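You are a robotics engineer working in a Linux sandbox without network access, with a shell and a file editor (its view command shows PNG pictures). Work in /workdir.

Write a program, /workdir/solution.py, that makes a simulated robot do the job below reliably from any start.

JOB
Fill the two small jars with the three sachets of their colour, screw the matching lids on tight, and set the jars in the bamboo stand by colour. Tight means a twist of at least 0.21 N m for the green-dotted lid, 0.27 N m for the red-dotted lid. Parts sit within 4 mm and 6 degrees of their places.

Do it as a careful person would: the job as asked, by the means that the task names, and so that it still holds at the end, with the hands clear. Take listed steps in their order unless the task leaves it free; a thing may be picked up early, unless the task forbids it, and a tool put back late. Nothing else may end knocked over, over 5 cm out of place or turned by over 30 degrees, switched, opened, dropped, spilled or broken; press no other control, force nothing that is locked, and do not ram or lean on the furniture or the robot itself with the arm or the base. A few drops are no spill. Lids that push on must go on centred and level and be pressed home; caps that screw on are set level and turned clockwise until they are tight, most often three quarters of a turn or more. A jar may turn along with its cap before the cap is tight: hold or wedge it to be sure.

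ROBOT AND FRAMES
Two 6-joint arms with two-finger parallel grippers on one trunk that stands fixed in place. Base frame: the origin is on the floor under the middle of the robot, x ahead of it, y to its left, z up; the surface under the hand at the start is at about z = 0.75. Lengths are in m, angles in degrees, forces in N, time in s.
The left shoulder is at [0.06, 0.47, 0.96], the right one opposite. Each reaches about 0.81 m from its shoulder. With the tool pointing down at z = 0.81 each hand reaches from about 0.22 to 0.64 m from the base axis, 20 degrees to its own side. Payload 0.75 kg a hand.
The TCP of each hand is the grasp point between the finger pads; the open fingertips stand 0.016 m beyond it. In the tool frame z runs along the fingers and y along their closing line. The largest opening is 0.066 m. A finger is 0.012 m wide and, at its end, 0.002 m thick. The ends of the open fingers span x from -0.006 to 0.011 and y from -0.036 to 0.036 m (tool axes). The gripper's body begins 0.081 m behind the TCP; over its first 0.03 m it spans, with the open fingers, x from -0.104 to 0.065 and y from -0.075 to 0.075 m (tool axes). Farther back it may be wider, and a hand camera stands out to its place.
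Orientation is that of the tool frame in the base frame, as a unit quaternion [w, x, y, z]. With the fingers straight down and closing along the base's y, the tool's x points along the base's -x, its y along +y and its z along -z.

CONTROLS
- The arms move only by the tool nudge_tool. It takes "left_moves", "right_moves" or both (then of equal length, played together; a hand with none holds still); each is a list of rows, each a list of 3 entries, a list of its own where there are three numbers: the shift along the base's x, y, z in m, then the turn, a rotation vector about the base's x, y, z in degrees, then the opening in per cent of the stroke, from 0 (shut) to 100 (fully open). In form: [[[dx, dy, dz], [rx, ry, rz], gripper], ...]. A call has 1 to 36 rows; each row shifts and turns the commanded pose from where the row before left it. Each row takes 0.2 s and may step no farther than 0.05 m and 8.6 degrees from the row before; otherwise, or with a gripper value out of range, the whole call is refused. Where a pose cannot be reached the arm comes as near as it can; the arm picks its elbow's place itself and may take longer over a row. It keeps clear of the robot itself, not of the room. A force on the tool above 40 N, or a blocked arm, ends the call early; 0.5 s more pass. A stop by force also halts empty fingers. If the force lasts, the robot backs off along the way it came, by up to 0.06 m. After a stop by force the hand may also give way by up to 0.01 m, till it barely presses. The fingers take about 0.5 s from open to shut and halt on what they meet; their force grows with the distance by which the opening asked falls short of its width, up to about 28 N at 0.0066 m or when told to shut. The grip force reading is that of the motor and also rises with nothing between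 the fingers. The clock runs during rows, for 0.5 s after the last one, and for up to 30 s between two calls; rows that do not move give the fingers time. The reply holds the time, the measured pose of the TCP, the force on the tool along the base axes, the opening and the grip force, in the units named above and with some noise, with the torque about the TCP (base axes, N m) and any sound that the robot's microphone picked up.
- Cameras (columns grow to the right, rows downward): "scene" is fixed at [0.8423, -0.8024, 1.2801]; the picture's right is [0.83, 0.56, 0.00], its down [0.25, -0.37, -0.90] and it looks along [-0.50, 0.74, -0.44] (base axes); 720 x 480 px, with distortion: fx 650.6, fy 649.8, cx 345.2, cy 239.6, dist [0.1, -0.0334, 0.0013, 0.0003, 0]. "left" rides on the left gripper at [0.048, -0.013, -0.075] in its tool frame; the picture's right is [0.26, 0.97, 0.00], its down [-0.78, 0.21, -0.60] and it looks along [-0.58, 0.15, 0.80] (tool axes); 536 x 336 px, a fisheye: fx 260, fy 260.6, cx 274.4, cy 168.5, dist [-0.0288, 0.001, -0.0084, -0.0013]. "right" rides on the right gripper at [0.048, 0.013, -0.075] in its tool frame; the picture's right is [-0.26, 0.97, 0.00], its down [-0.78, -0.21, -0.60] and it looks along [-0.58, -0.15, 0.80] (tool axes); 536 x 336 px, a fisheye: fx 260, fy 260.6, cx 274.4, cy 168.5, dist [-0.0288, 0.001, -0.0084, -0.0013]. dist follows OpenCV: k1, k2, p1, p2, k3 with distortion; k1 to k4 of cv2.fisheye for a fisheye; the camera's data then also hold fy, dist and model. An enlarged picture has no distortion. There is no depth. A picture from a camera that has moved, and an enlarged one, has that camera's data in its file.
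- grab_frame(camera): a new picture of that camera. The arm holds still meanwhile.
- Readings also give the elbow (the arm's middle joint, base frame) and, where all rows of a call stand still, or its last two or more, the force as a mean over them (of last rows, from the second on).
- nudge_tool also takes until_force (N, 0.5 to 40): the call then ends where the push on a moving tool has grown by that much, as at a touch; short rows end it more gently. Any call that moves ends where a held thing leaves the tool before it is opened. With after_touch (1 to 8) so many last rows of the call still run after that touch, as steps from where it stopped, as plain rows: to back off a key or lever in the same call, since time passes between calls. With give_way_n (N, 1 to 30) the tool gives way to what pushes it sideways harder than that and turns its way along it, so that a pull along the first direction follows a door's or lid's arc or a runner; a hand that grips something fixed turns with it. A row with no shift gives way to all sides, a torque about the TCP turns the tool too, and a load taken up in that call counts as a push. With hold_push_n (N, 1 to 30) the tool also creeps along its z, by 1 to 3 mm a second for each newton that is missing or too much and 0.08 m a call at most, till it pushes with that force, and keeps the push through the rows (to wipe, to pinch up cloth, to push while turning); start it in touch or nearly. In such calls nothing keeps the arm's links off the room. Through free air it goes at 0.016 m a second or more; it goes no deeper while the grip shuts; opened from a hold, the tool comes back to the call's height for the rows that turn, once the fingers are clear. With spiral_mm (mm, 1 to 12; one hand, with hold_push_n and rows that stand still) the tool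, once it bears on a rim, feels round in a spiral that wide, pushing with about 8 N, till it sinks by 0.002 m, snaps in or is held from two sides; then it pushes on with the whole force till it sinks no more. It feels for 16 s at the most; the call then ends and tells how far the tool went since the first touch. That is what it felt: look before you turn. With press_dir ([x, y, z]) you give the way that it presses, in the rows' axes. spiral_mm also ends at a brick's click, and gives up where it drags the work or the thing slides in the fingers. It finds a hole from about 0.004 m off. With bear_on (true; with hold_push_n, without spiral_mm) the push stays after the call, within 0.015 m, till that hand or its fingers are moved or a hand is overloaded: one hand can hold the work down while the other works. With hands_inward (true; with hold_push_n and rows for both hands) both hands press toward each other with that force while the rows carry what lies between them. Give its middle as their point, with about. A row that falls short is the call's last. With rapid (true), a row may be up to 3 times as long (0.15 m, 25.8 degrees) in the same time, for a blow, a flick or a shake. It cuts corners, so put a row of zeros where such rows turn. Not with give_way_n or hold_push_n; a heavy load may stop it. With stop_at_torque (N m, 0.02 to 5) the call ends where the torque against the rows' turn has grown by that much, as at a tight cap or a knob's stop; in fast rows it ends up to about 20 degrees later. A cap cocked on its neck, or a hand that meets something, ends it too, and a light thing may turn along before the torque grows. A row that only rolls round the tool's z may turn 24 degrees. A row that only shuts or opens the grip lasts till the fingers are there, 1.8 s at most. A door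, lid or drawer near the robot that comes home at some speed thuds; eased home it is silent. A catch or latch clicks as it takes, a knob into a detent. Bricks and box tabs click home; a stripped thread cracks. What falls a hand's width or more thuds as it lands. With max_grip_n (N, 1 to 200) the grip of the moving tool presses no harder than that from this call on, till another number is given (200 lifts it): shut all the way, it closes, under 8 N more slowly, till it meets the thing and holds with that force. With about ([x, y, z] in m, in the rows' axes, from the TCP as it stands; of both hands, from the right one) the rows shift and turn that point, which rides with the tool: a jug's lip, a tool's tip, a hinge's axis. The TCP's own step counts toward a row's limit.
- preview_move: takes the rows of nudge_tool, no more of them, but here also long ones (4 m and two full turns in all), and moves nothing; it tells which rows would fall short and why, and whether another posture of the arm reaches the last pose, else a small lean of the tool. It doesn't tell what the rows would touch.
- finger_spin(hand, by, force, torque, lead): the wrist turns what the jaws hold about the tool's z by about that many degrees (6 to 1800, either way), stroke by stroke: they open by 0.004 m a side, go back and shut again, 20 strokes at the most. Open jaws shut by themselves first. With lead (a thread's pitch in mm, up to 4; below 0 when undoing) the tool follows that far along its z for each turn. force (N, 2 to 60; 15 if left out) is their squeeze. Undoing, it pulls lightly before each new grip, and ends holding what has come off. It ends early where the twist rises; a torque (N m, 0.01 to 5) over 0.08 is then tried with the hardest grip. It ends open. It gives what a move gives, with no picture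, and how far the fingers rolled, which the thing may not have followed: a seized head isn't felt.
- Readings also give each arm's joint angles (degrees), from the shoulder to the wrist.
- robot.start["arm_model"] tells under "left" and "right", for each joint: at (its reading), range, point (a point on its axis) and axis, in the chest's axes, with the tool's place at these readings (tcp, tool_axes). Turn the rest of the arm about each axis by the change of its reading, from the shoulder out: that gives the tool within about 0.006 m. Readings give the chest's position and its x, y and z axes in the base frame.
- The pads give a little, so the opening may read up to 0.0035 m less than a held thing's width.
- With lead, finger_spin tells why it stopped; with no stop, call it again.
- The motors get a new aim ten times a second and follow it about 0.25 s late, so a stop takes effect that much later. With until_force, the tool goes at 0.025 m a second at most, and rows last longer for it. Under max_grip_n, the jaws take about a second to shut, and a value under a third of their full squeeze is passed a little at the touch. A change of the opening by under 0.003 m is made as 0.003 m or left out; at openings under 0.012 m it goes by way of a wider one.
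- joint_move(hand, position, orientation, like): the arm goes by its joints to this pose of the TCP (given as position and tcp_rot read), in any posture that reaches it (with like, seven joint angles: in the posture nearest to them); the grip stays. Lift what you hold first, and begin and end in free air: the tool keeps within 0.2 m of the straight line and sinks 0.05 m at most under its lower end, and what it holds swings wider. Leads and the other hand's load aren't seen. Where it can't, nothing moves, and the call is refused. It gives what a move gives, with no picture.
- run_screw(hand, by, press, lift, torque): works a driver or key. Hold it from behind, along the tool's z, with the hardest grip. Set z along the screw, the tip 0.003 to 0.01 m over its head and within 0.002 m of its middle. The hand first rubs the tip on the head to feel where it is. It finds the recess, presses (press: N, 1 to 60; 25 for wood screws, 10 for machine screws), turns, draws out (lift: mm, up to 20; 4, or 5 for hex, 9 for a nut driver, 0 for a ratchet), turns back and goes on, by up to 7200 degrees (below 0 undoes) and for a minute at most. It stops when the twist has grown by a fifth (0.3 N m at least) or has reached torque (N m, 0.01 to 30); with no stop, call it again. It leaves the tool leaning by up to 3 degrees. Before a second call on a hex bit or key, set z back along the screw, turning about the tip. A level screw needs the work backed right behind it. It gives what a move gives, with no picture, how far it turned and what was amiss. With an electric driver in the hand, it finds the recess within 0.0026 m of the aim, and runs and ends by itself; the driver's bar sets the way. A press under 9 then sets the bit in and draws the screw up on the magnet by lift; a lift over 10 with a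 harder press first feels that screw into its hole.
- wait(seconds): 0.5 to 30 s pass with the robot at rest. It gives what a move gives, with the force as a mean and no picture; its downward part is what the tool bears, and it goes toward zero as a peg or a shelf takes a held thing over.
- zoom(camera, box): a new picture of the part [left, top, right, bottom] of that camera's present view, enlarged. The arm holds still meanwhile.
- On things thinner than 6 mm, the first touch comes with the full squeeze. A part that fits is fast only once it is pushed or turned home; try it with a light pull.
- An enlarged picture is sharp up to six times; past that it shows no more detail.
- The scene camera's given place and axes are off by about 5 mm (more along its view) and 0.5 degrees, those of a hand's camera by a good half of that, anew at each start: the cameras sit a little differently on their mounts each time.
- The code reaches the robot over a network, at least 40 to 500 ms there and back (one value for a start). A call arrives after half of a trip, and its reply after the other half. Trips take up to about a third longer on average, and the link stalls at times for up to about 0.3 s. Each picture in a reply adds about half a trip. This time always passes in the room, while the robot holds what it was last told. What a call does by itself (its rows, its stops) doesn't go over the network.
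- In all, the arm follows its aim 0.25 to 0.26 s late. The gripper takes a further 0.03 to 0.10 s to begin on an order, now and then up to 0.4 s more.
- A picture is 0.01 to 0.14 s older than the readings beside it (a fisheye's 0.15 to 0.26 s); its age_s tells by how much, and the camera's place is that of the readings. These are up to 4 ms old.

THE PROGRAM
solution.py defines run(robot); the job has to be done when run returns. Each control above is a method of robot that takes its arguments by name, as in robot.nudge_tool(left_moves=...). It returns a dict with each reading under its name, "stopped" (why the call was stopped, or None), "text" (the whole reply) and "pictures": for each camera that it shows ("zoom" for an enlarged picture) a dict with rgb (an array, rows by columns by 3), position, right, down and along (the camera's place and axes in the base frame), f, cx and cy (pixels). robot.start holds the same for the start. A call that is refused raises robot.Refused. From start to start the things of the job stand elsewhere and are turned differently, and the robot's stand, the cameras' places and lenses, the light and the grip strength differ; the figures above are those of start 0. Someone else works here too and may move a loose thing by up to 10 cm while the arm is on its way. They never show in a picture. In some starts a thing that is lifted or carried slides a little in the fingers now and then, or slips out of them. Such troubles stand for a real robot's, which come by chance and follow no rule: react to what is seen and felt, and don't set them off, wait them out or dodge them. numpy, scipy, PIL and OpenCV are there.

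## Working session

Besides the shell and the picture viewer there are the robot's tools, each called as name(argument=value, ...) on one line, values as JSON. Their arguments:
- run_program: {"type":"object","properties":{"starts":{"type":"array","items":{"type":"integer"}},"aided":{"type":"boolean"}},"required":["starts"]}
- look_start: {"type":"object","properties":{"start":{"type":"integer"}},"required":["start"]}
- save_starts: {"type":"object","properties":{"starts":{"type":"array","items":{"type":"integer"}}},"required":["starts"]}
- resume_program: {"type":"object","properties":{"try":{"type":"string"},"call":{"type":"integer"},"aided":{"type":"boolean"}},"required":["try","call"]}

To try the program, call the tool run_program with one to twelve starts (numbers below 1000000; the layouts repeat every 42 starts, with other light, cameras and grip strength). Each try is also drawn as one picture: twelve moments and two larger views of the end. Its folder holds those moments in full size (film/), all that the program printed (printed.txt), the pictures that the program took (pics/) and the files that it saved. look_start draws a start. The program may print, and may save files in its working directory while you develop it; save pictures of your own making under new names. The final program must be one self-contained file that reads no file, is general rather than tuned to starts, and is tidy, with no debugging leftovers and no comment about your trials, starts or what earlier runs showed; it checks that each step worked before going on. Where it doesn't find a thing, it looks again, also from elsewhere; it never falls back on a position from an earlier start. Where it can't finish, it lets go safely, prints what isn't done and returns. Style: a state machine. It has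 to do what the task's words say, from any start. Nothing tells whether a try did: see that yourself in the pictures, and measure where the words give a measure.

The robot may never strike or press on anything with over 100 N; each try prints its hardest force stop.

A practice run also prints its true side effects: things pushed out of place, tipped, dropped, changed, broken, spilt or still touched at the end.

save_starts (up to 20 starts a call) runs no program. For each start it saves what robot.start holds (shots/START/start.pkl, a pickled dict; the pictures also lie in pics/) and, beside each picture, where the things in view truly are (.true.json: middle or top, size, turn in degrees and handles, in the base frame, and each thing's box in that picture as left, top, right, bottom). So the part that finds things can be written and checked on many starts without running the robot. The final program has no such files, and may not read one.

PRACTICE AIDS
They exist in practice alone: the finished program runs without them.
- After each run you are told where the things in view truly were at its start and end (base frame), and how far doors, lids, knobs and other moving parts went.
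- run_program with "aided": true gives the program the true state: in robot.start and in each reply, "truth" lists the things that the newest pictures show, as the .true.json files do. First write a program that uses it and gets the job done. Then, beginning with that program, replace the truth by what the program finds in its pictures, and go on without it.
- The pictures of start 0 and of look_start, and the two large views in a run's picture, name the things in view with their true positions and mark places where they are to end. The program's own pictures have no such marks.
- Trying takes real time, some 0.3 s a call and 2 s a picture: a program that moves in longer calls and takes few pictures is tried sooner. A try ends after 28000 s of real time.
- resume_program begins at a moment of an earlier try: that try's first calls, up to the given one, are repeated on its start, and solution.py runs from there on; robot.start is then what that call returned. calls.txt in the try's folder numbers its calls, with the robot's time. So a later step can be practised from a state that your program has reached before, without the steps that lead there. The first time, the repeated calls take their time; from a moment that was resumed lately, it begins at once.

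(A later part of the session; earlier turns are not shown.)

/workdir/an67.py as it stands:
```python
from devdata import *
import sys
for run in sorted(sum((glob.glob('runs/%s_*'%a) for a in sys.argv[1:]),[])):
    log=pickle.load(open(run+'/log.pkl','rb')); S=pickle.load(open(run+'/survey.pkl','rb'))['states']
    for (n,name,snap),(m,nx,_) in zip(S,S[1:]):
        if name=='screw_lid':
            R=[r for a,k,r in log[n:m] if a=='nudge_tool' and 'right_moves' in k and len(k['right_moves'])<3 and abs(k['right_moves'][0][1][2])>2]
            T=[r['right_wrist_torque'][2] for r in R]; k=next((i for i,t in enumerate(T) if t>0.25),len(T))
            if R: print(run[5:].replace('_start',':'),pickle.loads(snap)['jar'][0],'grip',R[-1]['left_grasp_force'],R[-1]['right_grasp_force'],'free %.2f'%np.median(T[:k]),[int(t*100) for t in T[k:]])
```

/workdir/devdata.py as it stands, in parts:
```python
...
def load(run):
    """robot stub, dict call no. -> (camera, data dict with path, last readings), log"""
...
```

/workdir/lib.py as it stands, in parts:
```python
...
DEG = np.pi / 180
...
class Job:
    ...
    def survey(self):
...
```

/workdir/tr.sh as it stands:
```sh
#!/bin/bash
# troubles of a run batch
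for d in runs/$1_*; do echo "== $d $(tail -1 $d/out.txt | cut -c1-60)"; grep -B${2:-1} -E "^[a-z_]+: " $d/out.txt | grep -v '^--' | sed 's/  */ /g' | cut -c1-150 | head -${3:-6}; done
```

run_program(starts=[47,1034,1069,1052,1027,1010,1040,1053,1045,1036,1019,1039], aided=true)

```text
start 47: the program ran to its end; ended at 1029 s after 637 calls; force stops 0; side effects: none; picture: runs/037_start47/film.png
truly, at the start (base frame, m): bamboo jar stand middle [0.5, 0.017, 0.762], turned 175.0 degrees; small jar middle [0.531, -0.272, 0.817], turned -44.0 degrees; slim tea sachet middle [0.497, 0.237, 0.816], turned -90.0 degrees; slim tea sachet middle [0.497, 0.125, 0.816], turned -90.0 degrees; slim tea sachet middle [0.541, 0.182, 0.816], turned -90.0 degrees; small jar middle [0.59, -0.158, 0.817], turned -19.0 degrees; slim tea sachet middle [0.497, 0.181, 0.816], turned -90.0 degrees; slim tea sachet middle [0.541, 0.238, 0.816], turned -90.0 degrees; slim tea sachet middle [0.541, 0.126, 0.816], turned -90.0 degrees; green-dotted lid middle [0.499, -0.103, 0.758], turned -108.0 degrees; red-dotted lid middle [0.445, -0.265, 0.758], turned -90.0 degrees; sachet rack middle [0.519, 0.181, 0.775], turned -90.0 degrees; kitchen scale tare button middle [0.657, 0.14, 0.769], slid to -0.0 (shut 0.0, open 0.002); kitchen scale middle [0.74, 0.2, 0.759], turned -87.0 degrees
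truly, at the end (base frame, m): bamboo jar stand middle [0.499, 0.016, 0.762], turned 175.0 degrees; small jar middle [0.547, 0.013, 0.822], turned -46.0 degrees; slim tea sachet middle [0.554, 0.018, 0.82], turned -58.0 degrees; slim tea sachet middle [0.542, 0.009, 0.82], turned -58.0 degrees; slim tea sachet middle [0.546, 0.016, 0.82], turned -58.0 degrees; small jar middle [0.453, 0.021, 0.822], turned 2.0 degrees; slim tea sachet middle [0.459, 0.02, 0.82], turned -58.0 degrees; slim tea sachet middle [0.464, 0.028, 0.82], turned -54.0 degrees; slim tea sachet middle [0.452, 0.017, 0.82], turned -58.0 degrees; green-dotted lid middle [0.547, 0.013, 0.884], turned 65.0 degrees; red-dotted lid middle [0.453, 0.021, 0.884], turned 80.0 degrees; sachet rack middle [0.519, 0.181, 0.775], turned -90.0 degrees
truly, parts that move: kitchen scale tare button slides from 0 (shut) to 2 (open) mm: -0 at the start, -0 to -0 on the way, -0 at the end; top desk pedestal drawer slides from 0 (shut) to 455 (open) mm: 0 at the start, 0 to 0 on the way, 0 at the end; dial turns from 0 (shut) to 355 (open) degrees: 0 at the start, 0 to 0 on the way, 0 at the end; printer print button slides from 0 (shut) to 2 (open) mm: -0 at the start, -0 to -0 on the way, -0 at the end
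troubles 0 left 0 0 0

start 1034: the program ran to its end; ended at 1138 s after 655 calls; force stops 0; side effects: none; picture: runs/037_start1034/film.png
truly, at the start (base frame, m): bamboo jar stand middle [0.476, -0.131, 0.762], turned 164.0 degrees; small jar middle [0.54, -0.448, 0.817], turned 14.0 degrees; slim tea sachet middle [0.436, 0.114, 0.816], turned -92.0 degrees; slim tea sachet middle [0.432, 0.002, 0.816], turned -92.0 degrees; slim tea sachet middle [0.478, 0.056, 0.816], turned -92.0 degrees; small jar middle [0.523, -0.283, 0.817], turned 94.0 degrees; slim tea sachet middle [0.434, 0.058, 0.816], turned -92.0 degrees; slim tea sachet middle [0.48, 0.112, 0.816], turned -92.0 degrees; slim tea sachet middle [0.476, 0.001, 0.816], turned -92.0 degrees; green-dotted lid middle [0.434, -0.309, 0.758], turned -82.0 degrees; red-dotted lid middle [0.371, -0.388, 0.758], turned -90.0 degrees; sachet rack middle [0.456, 0.057, 0.775], turned -92.0 degrees; kitchen scale tare button middle [0.607, -0.01, 0.769], slid to -0.0 (shut 0.0, open 0.002); kitchen scale middle [0.69, 0.05, 0.759], turned -87.0 degrees
truly, at the end (base frame, m): bamboo jar stand middle [0.476, -0.131, 0.762], turned 164.0 degrees; small jar middle [0.523, -0.145, 0.822], turned 72.0 degrees; slim tea sachet middle [0.532, -0.139, 0.82], turned -61.0 degrees; slim tea sachet middle [0.519, -0.151, 0.82], turned -68.0 degrees; slim tea sachet middle [0.526, -0.147, 0.82], turned -68.0 degrees; small jar middle [0.431, -0.118, 0.822], turned 122.0 degrees; slim tea sachet middle [0.433, -0.118, 0.82], turned -68.0 degrees; slim tea sachet middle [0.439, -0.113, 0.82], turned -68.0 degrees; slim tea sachet middle [0.425, -0.117, 0.82], turned -68.0 degrees;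 green-dotted lid middle [0.523, -0.145, 0.884], turned 88.0 degrees; red-dotted lid middle [0.431, -0.118, 0.884], turned 74.0 degrees; sachet rack middle [0.456, 0.057, 0.775], turned -92.0 degrees
truly, parts that move: kitchen scale tare button slides from 0 (shut) to 2 (open) mm: -0 at the start, -0 to -0 on the way, -0 at the end; top desk pedestal drawer slides from 0 (shut) to 455 (open) mm: 0 at the start, 0 to 0 on the way, 0 at the end; printer print button slides from 0 (shut) to 2 (open) mm: -0 at the start, -0 to -0 on the way, -0 at the end
troubles 1 left 0 0 0

start 1069: the program ran to its end; ended at 1114 s after 636 calls; force stops 0; side effects: none; picture: runs/037_start1069/film.png
truly, at the start (base frame, m): bamboo jar stand middle [0.458, -0.15, 0.762], turned 149.0 degrees; small jar middle [0.433, -0.424, 0.817], turned 134.0 degrees; slim tea sachet middle [0.398, 0.096, 0.816], turned -80.0 degrees; slim tea sachet middle [0.418, -0.014, 0.816], turned -80.0 degrees; slim tea sachet middle [0.451, 0.049, 0.816], turned -80.0 degrees; small jar middle [0.466, -0.322, 0.817], turned 56.0 degrees; slim tea sachet middle [0.408, 0.041, 0.816], turned -80.0 degrees; slim tea sachet middle [0.441, 0.104, 0.816], turned -80.0 degrees; slim tea sachet middle [0.461, -0.006, 0.816], turned -80.0 degrees; green-dotted lid middle [0.369, -0.303, 0.758], turned -105.0 degrees; red-dotted lid middle [0.341, -0.45, 0.758], turned -79.0 degrees; sachet rack middle [0.429, 0.045, 0.775], turned -80.0 degrees; cereal bowl middle [0.63, -0.38, 0.784], turned -90.0 degrees; kitchen scale tare button middle [0.557, -0.01, 0.769], slid to -0.0 (shut 0.0, open 0.002)
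truly, at the end (base frame, m): bamboo jar stand middle [0.459, -0.151, 0.762], turned 149.0 degrees; small jar middle [0.5, -0.175, 0.822], turned 138.0 degrees; slim tea sachet middle [0.511, -0.174, 0.82], turned -78.0 degrees; slim tea sachet middle [0.494, -0.177, 0.82], turned -80.0 degrees; slim tea sachet middle [0.502, -0.17, 0.82], turned -75.0 degrees; small jar middle [0.419, -0.126, 0.822], turned 67.0 degrees; slim tea sachet middle [0.422, -0.128, 0.82], turned -59.0 degrees; slim tea sachet middle [0.427, -0.121, 0.82], turned -59.0 degrees; slim tea sachet middle [0.414, -0.13, 0.82], turned -59.0 degrees; green-dotted lid middle [0.5, -0.175, 0.884], turned 40.0 degrees; red-dotted lid middle [0.419, -0.126, 0.884], turned 94.0 degrees; sachet rack middle [0.429, 0.045, 0.775], turned -80.0 degrees
truly, parts that move: kitchen scale tare button slides from 0 (shut) to 2 (open) mm: -0 at the start, -0 to -0 on the way, -0 at the end; top desk pedestal drawer slides from 0 (shut) to 455 (open) mm: 0 at the start, 0 to 0 on the way, 0 at the end; printer power button slides from 0 (shut) to 2 (open) mm: -0 at the start, -0 to -0 on the way, -0 at the end; printer print button slides from 0 (shut) to 2 (open) mm: -0 at the start, -0 to -0 on the way, -0 at the end
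troubles 0 left 0 0 0

start 1052: the program ran to its end; ended at 993 s after 624 calls; force stops 0; side effects: none; picture: runs/037_start1052/film.png
truly, at the start (base frame, m): bamboo jar stand middle [0.472, -0.125, 0.762], turned 147.0 degrees; small jar middle [0.501, -0.362, 0.817], turned 7.0 degrees; slim tea sachet middle [0.362, 0.201, 0.816], turned -85.0 degrees; slim tea sachet middle [0.371, 0.09, 0.816], turned -85.0 degrees; slim tea sachet middle [0.41, 0.149, 0.816], turned -85.0 degrees; small jar middle [0.495, -0.266, 0.817], turned 0.0 degrees; slim tea sachet middle [0.367, 0.146, 0.816], turned -85.0 degrees; slim tea sachet middle [0.406, 0.205, 0.816], turned -85.0 degrees; slim tea sachet middle [0.415, 0.094, 0.816], turned -85.0 degrees; green-dotted lid middle [0.345, -0.265, 0.758], turned -90.0 degrees; red-dotted lid middle [0.337, -0.35, 0.758], turned -95.0 degrees; sachet rack middle [0.389, 0.148, 0.775], turned -85.0 degrees; kitchen scale tare button middle [0.557, 0.041, 0.769], slid to -0.0 (shut 0.0, open 0.002); cereal bowl middle [0.63, -0.33, 0.784], turned -90.0 degrees; kitchen scale middle [0.64, 0.1, 0.759], turned -87.0 degrees
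truly, at the end (base frame, m): bamboo jar stand middle [0.472, -0.125, 0.762], turned 147.0 degrees; small jar middle [0.513, -0.152, 0.822], turned 14.0 degrees; slim tea sachet middle [0.523, -0.147, 0.82], turned -65.0 degrees; slim tea sachet middle [0.509, -0.156, 0.82], turned -67.0 degrees; slim tea sachet middle [0.518, -0.154, 0.82], turned -67.0 degrees; small jar middle [0.433, -0.099, 0.822], turned 19.0 degrees; slim tea sachet middle [0.436, -0.102, 0.82], turned -76.0 degrees; slim tea sachet middle [0.444, -0.093, 0.82], turned -61.0 degrees; slim tea sachet middle [0.428, -0.104, 0.82], turned -72.0 degrees; green-dotted lid middle [0.513, -0.152, 0.884], turned 45.0 degrees; red-dotted lid middle [0.433, -0.099, 0.884], turned 24.0 degrees; sachet rack middle [0.389, 0.148, 0.775], turned -85.0 degrees
truly, parts that move: kitchen scale tare button slides from 0 (shut) to 2 (open) mm: -0 at the start, -0 to -0 on the way, -0 at the end; top desk pedestal drawer slides from 0 (shut) to 455 (open) mm: 0 at the start, 0 to 0 on the way, 0 at the end
troubles 1 left 0 0 0

start 1027: the program ran to its end; ended at 1292 s after 681 calls; force stops 0; side effects: none; picture: runs/037_start1027/film.png
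truly, at the start (base frame, m): bamboo jar stand middle [0.458, -0.15, 0.762], turned 149.0 degrees; small jar middle [0.433, -0.424, 0.817], turned 134.0 degrees; slim tea sachet middle [0.398, 0.096, 0.816], turned -80.0 degrees; slim tea sachet middle [0.418, -0.014, 0.816], turned -80.0 degrees; slim tea sachet middle [0.451, 0.049, 0.816], turned -80.0 degrees; small jar middle [0.466, -0.322, 0.817], turned 56.0 degrees; slim tea sachet middle [0.408, 0.041, 0.816], turned -80.0 degrees; slim tea sachet middle [0.441, 0.104, 0.816], turned -80.0 degrees; slim tea sachet middle [0.461, -0.006, 0.816], turned -80.0 degrees; green-dotted lid middle [0.369, -0.303, 0.758], turned -105.0 degrees; red-dotted lid middle [0.341, -0.45, 0.758], turned -79.0 degrees; sachet rack middle [0.429, 0.045, 0.775], turned -80.0 degrees; cereal bowl middle [0.63, -0.38, 0.784], turned -90.0 degrees; kitchen scale tare button middle [0.557, -0.009, 0.769], slid to -0.0 (shut 0.0, open 0.002); kitchen scale middle [0.64, 0.05, 0.759], turned -87.0 degrees
truly, at the end (base frame, m): bamboo jar stand middle [0.458, -0.15, 0.762], turned 149.0 degrees; small jar middle [0.5, -0.174, 0.822], turned 116.0 degrees; slim tea sachet middle [0.509, -0.175, 0.82], turned -97.0 degrees; slim tea sachet middle [0.491, -0.172, 0.82], turned -97.0 degrees; slim tea sachet middle [0.501, -0.174, 0.82], turned -97.0 degrees; small jar middle [0.419, -0.125, 0.822], turned 72.0 degrees; slim tea sachet middle [0.425, -0.125, 0.82], turned -52.0 degrees; slim tea sachet middle [0.428, -0.117, 0.82], turned -51.0 degrees; slim tea sachet middle [0.415, -0.124, 0.82], turned -52.0 degrees; green-dotted lid middle [0.5, -0.174, 0.884], turned 32.0 degrees; red-dotted lid middle [0.419, -0.125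, 0.884], turned 110.0 degrees; sachet rack middle [0.429, 0.045, 0.775], turned -80.0 degrees
truly, parts that move: kitchen scale tare button slides from 0 (shut) to 2 (open) mm: -0 at the start, -0 to -0 on the way, -0 at the end; top desk pedestal drawer slides from 0 (shut) to 455 (open) mm: 0 at the start, 0 to 0 on the way, 0 at the end; printer power button slides from 0 (shut) to 2 (open) mm: -0 at the start, -0 to -0 on the way, -0 at the end; printer print button slides from 0 (shut) to 2 (open) mm: -0 at the start, -0 to -0 on the way, -0 at the end
troubles 0 left 0 0 0

start 1010: the program ran to its end; ended at 1205 s after 613 calls; force stops 0; side effects: none; picture: runs/037_start1010/film.png
truly, at the start (base frame, m): bamboo jar stand middle [0.472, -0.125, 0.762], turned 147.0 degrees; small jar middle [0.501, -0.362, 0.817], turned 7.0 degrees; slim tea sachet middle [0.362, 0.201, 0.816], turned -85.0 degrees; slim tea sachet middle [0.371, 0.09, 0.816], turned -85.0 degrees; slim tea sachet middle [0.41, 0.149, 0.816], turned -85.0 degrees; small jar middle [0.495, -0.266, 0.817], turned 0.0 degrees; slim tea sachet middle [0.367, 0.146, 0.816], turned -85.0 degrees; slim tea sachet middle [0.406, 0.205, 0.816], turned -85.0 degrees; slim tea sachet middle [0.415, 0.094, 0.816], turned -85.0 degrees; green-dotted lid middle [0.345, -0.265, 0.758], turned -90.0 degrees; red-dotted lid middle [0.337, -0.35, 0.758], turned -96.0 degrees; sachet rack middle [0.389, 0.147, 0.775], turned -85.0 degrees; kitchen scale tare button middle [0.557, 0.04, 0.769], slid to -0.0 (shut 0.0, open 0.002); kitchen scale middle [0.64, 0.1, 0.759], turned -87.0 degrees; big white box middle [0.641, 0.415, 0.827], turned -92.0 degrees; cereal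 bowl middle [0.63, -0.33, 0.784], turned -90.0 degrees
truly, at the end (base frame, m): bamboo jar stand middle [0.472, -0.125, 0.762], turned 147.0 degrees; small jar middle [0.513, -0.15, 0.822], turned 18.0 degrees; slim tea sachet middle [0.524, -0.147, 0.82], turned -77.0 degrees; slim tea sachet middle [0.509, -0.147, 0.82], turned -77.0 degrees; slim tea sachet middle [0.516, -0.148, 0.82], turned -77.0 degrees; small jar middle [0.434, -0.099, 0.822], turned 23.0 degrees; slim tea sachet middle [0.438, -0.1, 0.82], turned -69.0 degrees; slim tea sachet middle [0.444, -0.095, 0.82], turned -69.0 degrees; slim tea sachet middle [0.43, -0.102, 0.82], turned -69.0 degrees; green-dotted lid middle [0.513, -0.15, 0.884], turned 46.0 degrees; red-dotted lid middle [0.434, -0.099, 0.884], turned 27.0 degrees; sachet rack middle [0.389, 0.147, 0.775], turned -85.0 degrees
truly, parts that move: kitchen scale tare button slides from 0 (shut) to 2 (open) mm: -0 at the start, -0 to -0 on the way, -0 at the end; top desk pedestal drawer slides from 0 (shut) to 455 (open) mm: 0 at the start, 0 to 0 on the way, 0 at the end; printer print button slides from 0 (shut) to 2 (open) mm: -0 at the start, -0 to -0 on the way, -0 at the end
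troubles 0 left 0 0 0

start 1040: the program ran to its end; ended at 1251 s after 625 calls; force stops 0; side effects: none; picture: runs/037_start1040/film.png
truly, at the start (base frame, m): bamboo jar stand middle [0.544, -0.168, 0.762], turned -93.0 degrees; small jar middle [0.544, -0.441, 0.817], turned -58.0 degrees; slim tea sachet middle [0.393, 0.08, 0.816], turned -92.0 degrees; slim tea sachet middle [0.39, -0.032, 0.816], turned -92.0 degrees; slim tea sachet middle [0.436, 0.023, 0.816], turned -92.0 degrees; small jar middle [0.499, -0.316, 0.817], turned 122.0 degrees; slim tea sachet middle [0.392, 0.024, 0.816], turned -92.0 degrees; slim tea sachet middle [0.437, 0.079, 0.816], turned -92.0 degrees; slim tea sachet middle [0.434, -0.033, 0.816], turned -92.0 degrees; green-dotted lid middle [0.401, -0.324, 0.758], turned -74.0 degrees; red-dotted lid middle [0.413, -0.426, 0.758], turned -84.0 degrees; sachet rack middle [0.414, 0.023, 0.775], turned -92.0 degrees; cereal bowl middle [0.68, -0.38, 0.784], turned -90.0 degrees; kitchen scale tare button middle [0.607, -0.01, 0.769], slid to -0.0 (shut 0.0, open 0.002)
truly, at the end (base frame, m): bamboo jar stand middle [0.544, -0.168, 0.762], turned -93.0 degrees; small jar middle [0.547, -0.121, 0.822], turned -79.0 degrees; slim tea sachet middle [0.559, -0.124, 0.82], turned -104.0 degrees; slim tea sachet middle [0.543, -0.118, 0.82], turned -95.0 degrees; slim tea sachet middle [0.551, -0.117, 0.82], turned -95.0 degrees; small jar middle [0.542, -0.214, 0.822], turned 136.0 degrees; slim tea sachet middle [0.545, -0.218, 0.82], turned -93.0 degrees; slim tea sachet middle [0.555, -0.211, 0.82], turned -77.0 degrees; slim tea sachet middle [0.537, -0.217, 0.82], turned -93.0 degrees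; green-dotted lid middle [0.547, -0.121, 0.884], turned 53.0 degrees; red-dotted lid middle [0.542, -0.214, 0.884], turned 58.0 degrees; sachet rack middle [0.414, 0.023, 0.775], turned -92.0 degrees
truly, parts that move: kitchen scale tare button slides from 0 (shut) to 2 (open) mm: -0 at the start, -0 to -0 on the way, -0 at the end; top desk pedestal drawer slides from 0 (shut) to 455 (open) mm: 0 at the start, 0 to 0 on the way, 0 at the end
troubles 0 left 0 0 0

start 1053: the program ran to its end; ended at 1081 s after 585 calls; force stops 0; side effects: none; picture: runs/037_start1053/film.png
truly, at the start (base frame, m): bamboo jar stand middle [0.516, -0.186, 0.762], turned 25.0 degrees; small jar middle [0.476, -0.421, 0.817], turned 59.0 degrees; slim tea sachet middle [0.346, 0.13, 0.816], turned -101.0 degrees; slim tea sachet middle [0.326, 0.02, 0.816], turned -101.0 degrees; slim tea sachet middle [0.379, 0.067, 0.816], turned -101.0 degrees; small jar middle [0.433, -0.318, 0.817], turned -67.0 degrees; slim tea sachet middle [0.336, 0.075, 0.816], turned -101.0 degrees; slim tea sachet middle [0.39, 0.122, 0.816], turned -101.0 degrees; slim tea sachet middle [0.369, 0.012, 0.816], turned -101.0 degrees; green-dotted lid middle [0.326, -0.311, 0.758], turned -81.0 degrees; red-dotted lid middle [0.327, -0.447, 0.758], turned -78.0 degrees; sachet rack middle [0.358, 0.071, 0.775], turned -101.0 degrees; kitchen scale tare button middle [0.557, -0.009, 0.769], slid to -0.0 (shut 0.0, open 0.002); kitchen scale middle [0.64, 0.05, 0.759], turned -87.0 degrees; cereal bowl middle [0.63, -0.38, 0.784], turned -90.0 degrees
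truly, at the end (base frame, m): bamboo jar stand middle [0.516, -0.186, 0.762], turned 25.0 degrees; small jar middle [0.474, -0.207, 0.822], turned 100.0 degrees; slim tea sachet middle [0.482, -0.199, 0.82], turned -47.0 degrees; slim tea sachet middle [0.472, -0.211, 0.82], turned -47.0 degrees; slim tea sachet middle [0.477, -0.205, 0.82], turned -47.0 degrees; small jar middle [0.559, -0.166, 0.822], turned -66.0 degrees; slim tea sachet middle [0.563, -0.168, 0.82], turned -67.0 degrees; slim tea sachet middle [0.569, -0.159, 0.82], turned -57.0 degrees; slim tea sachet middle [0.556, -0.17, 0.82], turned -67.0 degrees; green-dotted lid middle [0.474, -0.207, 0.884], turned 77.0 degrees; red-dotted lid middle [0.559, -0.166, 0.884], turned 97.0 degrees; sachet rack middle [0.358, 0.071, 0.775], turned -101.0 degrees
truly, parts that move: kitchen scale tare button slides from 0 (shut) to 2 (open) mm: -0 at the start, -0 to -0 on the way, -0 at the end; dial turns from 0 (shut) to 355 (open) degrees: 0 at the start, 0 to 0 on the way, 0 at the end; printer print button slides from 0 (shut) to 2 (open) mm: -0 at the start, -0 to -0 on the way, -0 at the end; printer power button slides from 0 (shut) to 2 (open) mm: -0 at the start, -0 to -0 on the way, -0 at the end
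troubles 0 left 0 0 0

start 1045: the program ran to its end; ended at 1018 s after 605 calls; force stops 0; side effects: none; picture: runs/037_start1045/film.png
truly, at the start (base frame, m): bamboo jar stand middle [0.475, -0.153, 0.762], turned 71.0 degrees; small jar middle [0.46, -0.425, 0.817], turned 49.0 degrees; slim tea sachet middle [0.317, 0.058, 0.816], turned -91.0 degrees; slim tea sachet middle [0.315, -0.054, 0.816], turned -91.0 degrees; slim tea sachet middle [0.36, 0.001, 0.816], turned -91.0 degrees; small jar middle [0.422, -0.329, 0.817], turned -80.0 degrees; slim tea sachet middle [0.316, 0.002, 0.816], turned -91.0 degrees; slim tea sachet middle [0.361, 0.057, 0.816], turned -91.0 degrees; slim tea sachet middle [0.359, -0.055, 0.816], turned -91.0 degrees; green-dotted lid middle [0.312, -0.311, 0.758], turned -94.0 degrees; red-dotted lid middle [0.303, -0.4, 0.758], turned -100.0 degrees; sachet rack middle [0.338, 0.001, 0.775], turned -91.0 degrees; kitchen scale tare button middle [0.557, -0.009, 0.769], slid to -0.0 (shut 0.0, open 0.002); kitchen scale middle [0.64, 0.05, 0.759], turned -87.0 degrees; cereal bowl middle [0.63, -0.38, 0.784], turned -90.0 degrees
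truly, at the end (base frame, m): bamboo jar stand middle [0.475, -0.153, 0.762], turned 71.0 degrees; small jar middle [0.46, -0.197, 0.822], turned 97.0 degrees; slim tea sachet middle [0.466, -0.185, 0.82], turned -28.0 degrees; slim tea sachet middle [0.461, -0.2, 0.82], turned -28.0 degrees; slim tea sachet middle [0.461, -0.191, 0.82], turned -28.0 degrees; small jar middle [0.491, -0.108, 0.822], turned -46.0 degrees; slim tea sachet middle [0.494, -0.104, 0.82], turned -36.0 degrees; slim tea sachet middle [0.498, -0.098, 0.82], turned -36.0 degrees; slim tea sachet middle [0.486, -0.109, 0.82], turned -36.0 degrees; green-dotted lid middle [0.46, -0.197, 0.884], turned 29.0 degrees; red-dotted lid middle [0.491, -0.108, 0.884], turned 56.0 degrees; sachet rack middle [0.338, 0.001, 0.775], turned -91.0 degrees
truly, parts that move: kitchen scale tare button slides from 0 (shut) to 2 (open) mm: -0 at the start, -0 to -0 on the way, -0 at the end; top desk pedestal drawer slides from 0 (shut) to 455 (open) mm: 0 at the start, 0 to 0 on the way, 0 at the end; printer print button slides from 0 (shut) to 2 (open) mm: -0 at the start, -0 to -0 on the way, -0 at the end; printer power button slides from 0 (shut) to 2 (open) mm: -0 at the start, -0 to -0 on the way, -0 at the end
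troubles 0 left 0 0 0

start 1036: the program ran to its end; ended at 1100 s after 620 calls; force stops 0; side effects: none; picture: runs/037_start1036/film.png
truly, at the start (base frame, m): bamboo jar stand middle [0.348, -0.24, 0.762], turned -177.0 degrees; small jar middle [0.446, -0.468, 0.817], turned 97.0 degrees; slim tea sachet middle [0.345, 0.043, 0.816], turned -84.0 degrees; slim tea sachet middle [0.357, -0.068, 0.816], turned -84.0 degrees; slim tea sachet middle [0.394, -0.008, 0.816], turned -84.0 degrees; small jar middle [0.406, -0.376, 0.817], turned 140.0 degrees; slim tea sachet middle [0.351, -0.012, 0.816], turned -84.0 degrees; slim tea sachet middle [0.389, 0.048, 0.816], turned -84.0 degrees; slim tea sachet middle [0.4, -0.063, 0.816], turned -84.0 degrees; green-dotted lid middle [0.307, -0.342, 0.758], turned -88.0 degrees; red-dotted lid middle [0.273, -0.475, 0.758], turned -86.0 degrees; game controller middle [0.54, 0.526, 0.773], turned -88.0 degrees; controller thumb stick middle [0.588, 0.52, 0.802], turned to 0.0 degrees (shut 0.0, open 22.0); cereal bowl middle [0.58, -0.43, 0.784], turned -90.0 degrees; bronze jar lid middle [0.66, 0.723, 0.76], turned -90.0 degrees; tea sachet middle [0.623, 0.857, 0.822], turned -79.0 degrees
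truly, at the end (base frame, m): bamboo jar stand middle [0.348, -0.24, 0.762], turned -177.0 degrees; small jar middle [0.395, -0.239, 0.822], turned 110.0 degrees; slim tea sachet middle [0.405, -0.231, 0.82], turned -48.0 degrees; slim tea sachet middle [0.393, -0.244, 0.82], turned -59.0 degrees; slim tea sachet middle [0.4, -0.24, 0.82], turned -59.0 degrees; small jar middle [0.301, -0.241, 0.822], turned 154.0 degrees; slim tea sachet middle [0.3, -0.237, 0.82], turned -48.0 degrees; slim tea sachet middle [0.308, -0.235, 0.82], turned -50.0 degrees; slim tea sachet middle [0.298, -0.246, 0.82], turned -48.0 degrees; green-dotted lid middle [0.395, -0.239, 0.884], turned 19.0 degrees; red-dotted lid middle [0.301, -0.241, 0.884], turned 119.0 degrees; sachet rack middle [0.373, -0.01, 0.775], turned -84.0 degrees; big white box middle [0.591, 0.315, 0.827], turned -92.0 degrees; cereal bowl middle [0.58, -0.43, 0.784], turned -90.0 degrees
truly, parts that move: controller thumb stick turns from 0 (shut) to 22 (open) degrees: 0 at the start, 0 to 0 on the way, 0 at the end; kitchen scale tare button slides from 0 (shut) to 2 (open) mm: -0 at the start, -0 to -0 on the way, -0 at the end; printer power button slides from 0 (shut) to 2 (open) mm: -0 at the start, -0 to -0 on the way, -0 at the end; printer print button slides from 0 (shut) to 2 (open) mm: -0 at the start, -0 to -0 on the way, -0 at the end
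troubles 0 left 0 0 0

start 1019: the program ran to its end; ended at 1028 s after 653 calls; force stops 0; side effects: none; picture: runs/037_start1019/film.png
truly, at the start (base frame, m): bamboo jar stand middle [0.447, -0.108, 0.762], turned -42.0 degrees; small jar middle [0.49, -0.377, 0.817], turned -135.0 degrees; slim tea sachet middle [0.34, 0.19, 0.816], turned -79.0 degrees; slim tea sachet middle [0.361, 0.08, 0.816], turned -79.0 degrees; slim tea sachet middle [0.393, 0.144, 0.816], turned -79.0 degrees; small jar middle [0.493, -0.265, 0.817], turned -156.0 degrees; slim tea sachet middle [0.35, 0.135, 0.816], turned -79.0 degrees; slim tea sachet middle [0.383, 0.199, 0.816], turned -79.0 degrees; slim tea sachet middle [0.404, 0.089, 0.816], turned -79.0 degrees; green-dotted lid middle [0.307, -0.281, 0.758], turned -73.0 degrees; red-dotted lid middle [0.375, -0.379, 0.758], turned -83.0 degrees; sachet rack middle [0.372, 0.14, 0.775], turned -79.0 degrees; kitchen scale middle [0.64, 0.1, 0.759], turned -87.0 degrees; cereal bowl middle [0.63, -0.33, 0.784], turned -90.0 degrees; big white box middle [0.641, 0.415, 0.827], turned -92.0 degrees; big parcel middle [0.749, 0.405, 1.015], turned -93.0 degrees
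truly, at the end (base frame, m): bamboo jar stand middle [0.447, -0.109, 0.762], turned -42.0 degrees; small jar middle [0.413, -0.077, 0.822], turned -111.0 degrees; slim tea sachet middle [0.425, -0.074, 0.82], turned -79.0 degrees; slim tea sachet middle [0.411, -0.08, 0.82], turned -81.0 degrees; slim tea sachet middle [0.417, -0.073, 0.82], turned -80.0 degrees; small jar middle [0.483, -0.141, 0.822], turned -144.0 degrees; slim tea sachet middle [0.486, -0.139, 0.82], turned -65.0 degrees; slim tea sachet middle [0.493, -0.136, 0.82], turned -65.0 degrees; slim tea sachet middle [0.48, -0.144, 0.82], turned -65.0 degrees; green-dotted lid middle [0.413, -0.077, 0.884], turned 76.0 degrees; red-dotted lid middle [0.483, -0.141, 0.884], turned 53.0 degrees; sachet rack middle [0.372, 0.14, 0.775], turned -79.0 degrees
truly, parts that move: kitchen scale tare button slides from 0 (shut) to 2 (open) mm: -0 at the start, -0 to -0 on the way, -0 at the end; top desk pedestal drawer slides from 0 (shut) to 455 (open) mm: 0 at the start, 0 to 0 on the way, 0 at the end; printer print button slides from 0 (shut) to 2 (open) mm: -0 at the start, -0 to -0 on the way, -0 at the end
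troubles 0 left 0 0 0

start 1039: the program ran to its end; ended at 1010 s after 588 calls; force stops 0; side effects: none; picture: runs/037_start1039/film.png
truly, at the start (base frame, m): bamboo jar stand middle [0.411, -0.093, 0.762], turned 106.0 degrees; small jar middle [0.485, -0.398, 0.817], turned -60.0 degrees; slim tea sachet middle [0.375, 0.184, 0.816], turned -68.0 degrees; slim tea sachet middle [0.417, 0.081, 0.816], turned -68.0 degrees; slim tea sachet middle [0.436, 0.149, 0.816], turned -68.0 degrees; small jar middle [0.492, -0.256, 0.817], turned -15.0 degrees; slim tea sachet middle [0.396, 0.133, 0.816], turned -68.0 degrees; slim tea sachet middle [0.415, 0.201, 0.816], turned -68.0 degrees; slim tea sachet middle [0.457, 0.097, 0.816], turned -68.0 degrees; green-dotted lid middle [0.379, -0.243, 0.758], turned -97.0 degrees; red-dotted lid middle [0.363, -0.373, 0.758], turned -90.0 degrees; sachet rack middle [0.416, 0.141, 0.775], turned -68.0 degrees; kitchen scale tare button middle [0.557, 0.04, 0.769], slid to -0.0 (shut 0.0, open 0.002); cereal bowl middle [0.63, -0.33, 0.784], turned -90.0 degrees
truly, at the end (base frame, m): bamboo jar stand middle [0.411, -0.093, 0.762], turned 106.0 degrees; small jar middle [0.424, -0.139, 0.822], turned -36.0 degrees; slim tea sachet middle [0.43, -0.133, 0.82], turned -47.0 degrees; slim tea sachet middle [0.419, -0.144, 0.82], turned -47.0 degrees; slim tea sachet middle [0.427, -0.14, 0.82], turned -47.0 degrees; small jar middle [0.399, -0.048, 0.822], turned 66.0 degrees; slim tea sachet middle [0.401, -0.048, 0.82], turned 1.0 degrees; slim tea sachet middle [0.398, -0.04, 0.82], turned 1.0 degrees; slim tea sachet middle [0.4, -0.058, 0.82], turned 2.0 degrees; green-dotted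 lid middle [0.424, -0.139, 0.884], turned 57.0 degrees; red-dotted lid middle [0.399, -0.048, 0.884], turned 107.0 degrees; sachet rack middle [0.416, 0.141, 0.775], turned -68.0 degrees
truly, parts that move: kitchen scale tare button slides from 0 (shut) to 2 (open) mm: -0 at the start, -0 to -0 on the way, -0 at the end; printer print button slides from 0 (shut) to 2 (open) mm: -0 at the start, -0 to -0 on the way, -0 at the end; printer power button slides from 0 (shut) to 2 (open) mm: -0 at the start, -0 to -0 on the way, -0 at the end; middle desk pedestal drawer slides from 0 (shut) to 455 (open) mm: 0 at the start, 0 to 0 on the way, 0 at the end
troubles 0 left 0 0 0
```

```bash
cd /workdir && ./tr.sh 037 | grep -v "^==" ; python3 an67.py 037 | cut -c1-200 | head -40; cat > an99.py <<'E'
import sys
from devdata import *
for run in sorted(glob.glob('runs/%s*'%sys.argv[1])):
    log=pickle.load(open(run+'/log.pkl','rb')); S=pickle.load(open(run+'/survey.pkl','rb'))['states']; out=[]; last=None
    for i,(n,k,r) in enumerate(log):
        if n=='joint_move':
            h=k['hand']; q=np.array(r[h+'_joint angles']); q0=np.array(last[h+'_joint angles'])
            out.append('%s%s(%.0f %.1fs e%.0f)'%(h[0],[s[1] for s in S if s[0]<=i][-1][:6],abs(q-q0).max(),r['time_s']-last['time_s'],abs(q-k['like']).max()))
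        if 'left_position' in r: last=r
    lag=max(abs(a[3][:,0]).max() for s in S for a in pickle.loads(s[2])['arms'])/DEG
    print(run[9:],'lag %.1f'%lag,' '.join(out))
E
python3 an99.py 037
```

```text
 #548 sight r green jar OK cov 0.78 odd 1.6 saw [ 0.6 0. -19.9] now [ 344.7 -105. 2.8] y73 t0.8 ERR [ 2.1 -3.8 -0.2] tilt 0/0.8
take_jar: the green jar has slid in the fingers
 #383 sight r red jar OK cov 0.77 odd 2.0 saw [ -1.1 -0.9 -24.5] now [ 346. -147.6 0.9] y69 t0.4 ERR [ 2.3 -1. 0.9] tilt 0/0.4
take_jar: the red jar has slid in the fingers
037:1010 r grip 32.7 32.2 free 0.08 [28, 32, 38, 46, 53, 54, 2]
037:1010 g grip 32.8 33.2 free 0.09 [31, 40, 33, 46, 46, 4]
037:1019 r grip 33.3 32.6 free 0.09 [27, 31, 37, 42, 46, 50, 55, -1]
037:1019 g grip 32.6 33.1 free 0.10 [35, 41, 42, 43, 50, 3]
037:1027 r grip 33.0 32.7 free 0.10 [35, 38, 50, 63, -11]
037:1027 g grip 32.3 32.6 free 0.08 [38, 41, 43, 43]
037:1034 r grip 33.0 32.6 free 0.10 [26, 40, 36, 43, 57, 56, 1]
037:1034 g grip 32.8 33.4 free 0.09 [26, 32, 39, 45, 45, -1]
037:1036 r grip 30.8 31.1 free 0.11 [33, 44, 45, 51, 52, 3]
037:1036 g grip 30.6 31.0 free 0.09 [32, 36, 37, 53, 49, 7]
037:1039 r grip 33.5 32.9 free 0.11 [40, 48, 51, 61, 2]
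037:1039 g grip 33.3 32.8 free 0.12 [27, 25, 36, 37, 39, 46, 48, 3]
037:1040 r grip 33.4 33.1 free 0.06 [31, 30, 33, 37, 43, 47, 47, 102, 121, -11]
037:1040 g grip 32.4 33.3 free 0.08 [32, 45, 38, 41, 43, 56, 3]
037:1045 r grip 33.4 33.1 free 0.11 [35, 41, 49, 46, 55, 56, 0]
037:1045 g grip 33.4 31.7 free 0.08 [28, 33, 34, 39, 41, 49, 46]
037:1052 r grip 30.1 30.1 free 0.12 [30, 36, 35, 47, 47, 53, 52, 3]
037:1052 g grip 29.7 29.5 free 0.08 [35, 36, 43, 44]
037:1053 r grip 27.1 27.0 free 0.11 [30, 24, 31, 35, 41, 49, 47, 54, 52, 2]
037:1053 g grip 26.7 26.9 free 0.08 [34, 38, 39, 44, 51, -8]
037:1069 r grip 32.9 32.6 free 0.10 [33, 36, 43, 45, 54, 56, 1]
037:1069 g grip 32.9 33.2 free 0.10 [30, 28, 39, 40, 47, 42, 59, 3]
037:47 r grip 28.6 28.9 free 0.08 [33, 43, 48, 56, 61, 0]
037:47 g grip 27.7 29.3 free 0.08 [26, 28, 27, 39, 32, 42, 44, -12]
start1010 lag 0.7 rtake_j(20 1.5s e1) rsteady(20 1.6s e1) lsteady(28 1.7s e3) ltake_j(22 1.6s e1) rtake_j(20 1.5s e1) rsteady(20 1.5s e1) lsteady(17 1.4s e1) ltake_j(43 2.0s e3) rtake_j(20 1.5s e1) rtake_j(32 1.7s e1) rtake_j(20 1.5s e1) rinspec(63 2.3s e1)
start1019 lag 0.6 rtake_j(22 1.3s e3) rsteady(20 1.1s e1) lsteady(20 1.3s e2) ltake_j(20 1.1s e3) rtake_j(20 1.2s e1) rsteady(20 1.2s e4) lsteady(17 1.2s e1) ltake_j(19 1.2s e2) rtake_j(20 1.2s e1) rtake_j(20 1.3s e2) rtake_j(20 1.3s e1) lstand_(5 0.9s e2) linspec(3 1.0s e2) rinspec(19 1.2s e2)
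start1027 lag 0.7 rtake_j(20 1.4s e1) rsteady(19 1.4s e1) lsteady(20 1.6s e1) ltake_j(15 1.4s e4) rtake_j(20 1.5s e2) rsteady(20 1.6s e1) lsteady(20 1.5s e2) ltake_j(21 1.5s e1) rtake_j(20 1.5s e1) rtake_j(41 2.0s e2) rtake_j(34 1.7s e2) rinspec(19 1.4s e1)
start1034 lag 0.7 rtake_j(53 1.9s e2) rsteady(21 1.2s e2) lsteady(54 2.0s e2) ltake_j(36 1.6s e1) rtake_j(19 1.3s e1) rsteady(20 1.3s e1) lsteady(75 2.3s e1) ltake_j(15 1.2s e1) rtake_j(20 1.3s e2) rfind_a(20 1.3s e1) rtake_j(27 1.4s e1) rtake_j(19 1.3s e1) rtake_j(38 1.7s e3) rinspec(71 2.2s e2)
start1036 lag 0.5 rtake_j(20 1.3s e1) rsteady(20 1.2s e1) lsteady(19 1.3s e1) ltake_j(18 1.2s e1) rtake_j(19 1.3s e1) rsteady(20 1.2s e2) lsteady(20 1.3s e1) ltake_j(16 1.2s e2) rtake_j(20 1.3s e1) rtake_j(20 1.2s e1) rtake_j(81 2.5s e1) rinspec(20 1.3s e1)
start1039 lag 0.7 rtake_j(21 1.3s e2) rsteady(20 1.3s e1) lsteady(26 1.4s e3) ltake_j(17 1.2s e1) rtake_j(20 1.3s e2) rsteady(20 1.3s e3) lsteady(26 1.4s e1) ltake_j(15 1.2s e1) rtake_j(19 1.2s e2) rtake_j(20 1.3s e1) rtake_j(20 1.3s e2) rinspec(19 1.3s e2)
start1040 lag 0.5 rtake_j(20 1.6s e1) rsteady(20 1.5s e1) lsteady(49 2.2s e1) ltake_j(45 2.0s e2) rtake_j(20 1.5s e2) rsteady(20 1.5s e3) lsteady(56 2.2s e1) ltake_j(45 1.9s e2) rtake_j(26 1.6s e1) rtake_j(19 1.5s e1) rtake_j(50 2.1s e1) rinspec(54 2.2s e2)
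start1045 lag 0.7 rtake_j(20 1.3s e1) rsteady(20 1.2s e1) lsteady(16 1.2s e2) ltake_j(20 1.2s e1) rtake_j(20 1.2s e1) rsteady(20 1.2s e1) lsteady(20 1.2s e2) ltake_j(16 1.2s e3) rtake_j(20 1.2s e1) lstand_(20 1.2s e0) ltake_j(2 1.2s e1) rtake_j(20 1.3s e1) rtake_j(18 1.2s e2) rinspec(73 2.2s e1)
start1052 lag 0.7 rtake_j(72 2.2s e1) rsteady(21 1.2s e2) lsteady(34 1.4s e1) ltake_j(27 1.4s e4) rtake_j(20 1.1s e1) rfind_a(27 1.3s e1) rtake_j(20 1.2s e1) rsteady(20 1.2s e2) lsteady(16 1.1s e1) ltake_j(39 1.6s e3) rtake_j(20 1.2s e1) rtake_j(40 1.6s e2) rtake_j(71 2.2s e2) rinspec(18 1.1s e2)
start1053 lag 0.8 rtake_j(27 1.6s e2) rsteady(20 1.4s e2) lsteady(24 1.4s e1) ltake_j(19 1.4s e2) rtake_j(19 1.4s e1) rsteady(20 1.4s e1) lsteady(23 1.4s e1) ltake_j(23 1.4s e1) rtake_j(20 1.4s e1) rtake_j(20 1.4s e1) rtake_j(21 1.4s e1) rinspec(18 1.3s e1)
start1069 lag 0.5 rtake_j(21 1.3s e1) rsteady(20 1.3s e3) lsteady(19 1.2s e2) ltake_j(20 1.3s e1) rtake_j(20 1.3s e1) rsteady(20 1.5s e1) lsteady(19 1.5s e2) ltake_j(16 1.2s e1) rtake_j(20 1.3s e2) rtake_j(79 2.5s e3) rtake_j(42 1.8s e2) rinspec(20 1.4s e1)
start47 lag 0.7 rtake_j(21 1.3s e2) rsteady(17 1.1s e1) lsteady(16 1.1s e1) ltake_j(24 1.3s e1) rtake_j(19 1.2s e1) rsteady(20 1.2s e1) lsteady(18 1.2s e1) ltake_j(21 1.2s e1) rtake_j(18 1.2s e2) lstand_(38 1.9s e22) ltake_j(23 1.5s e1) rtake_j(23 1.2s e1) rtake_j(20 1.2s e2) rinspec(34 1.6s e3)
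```

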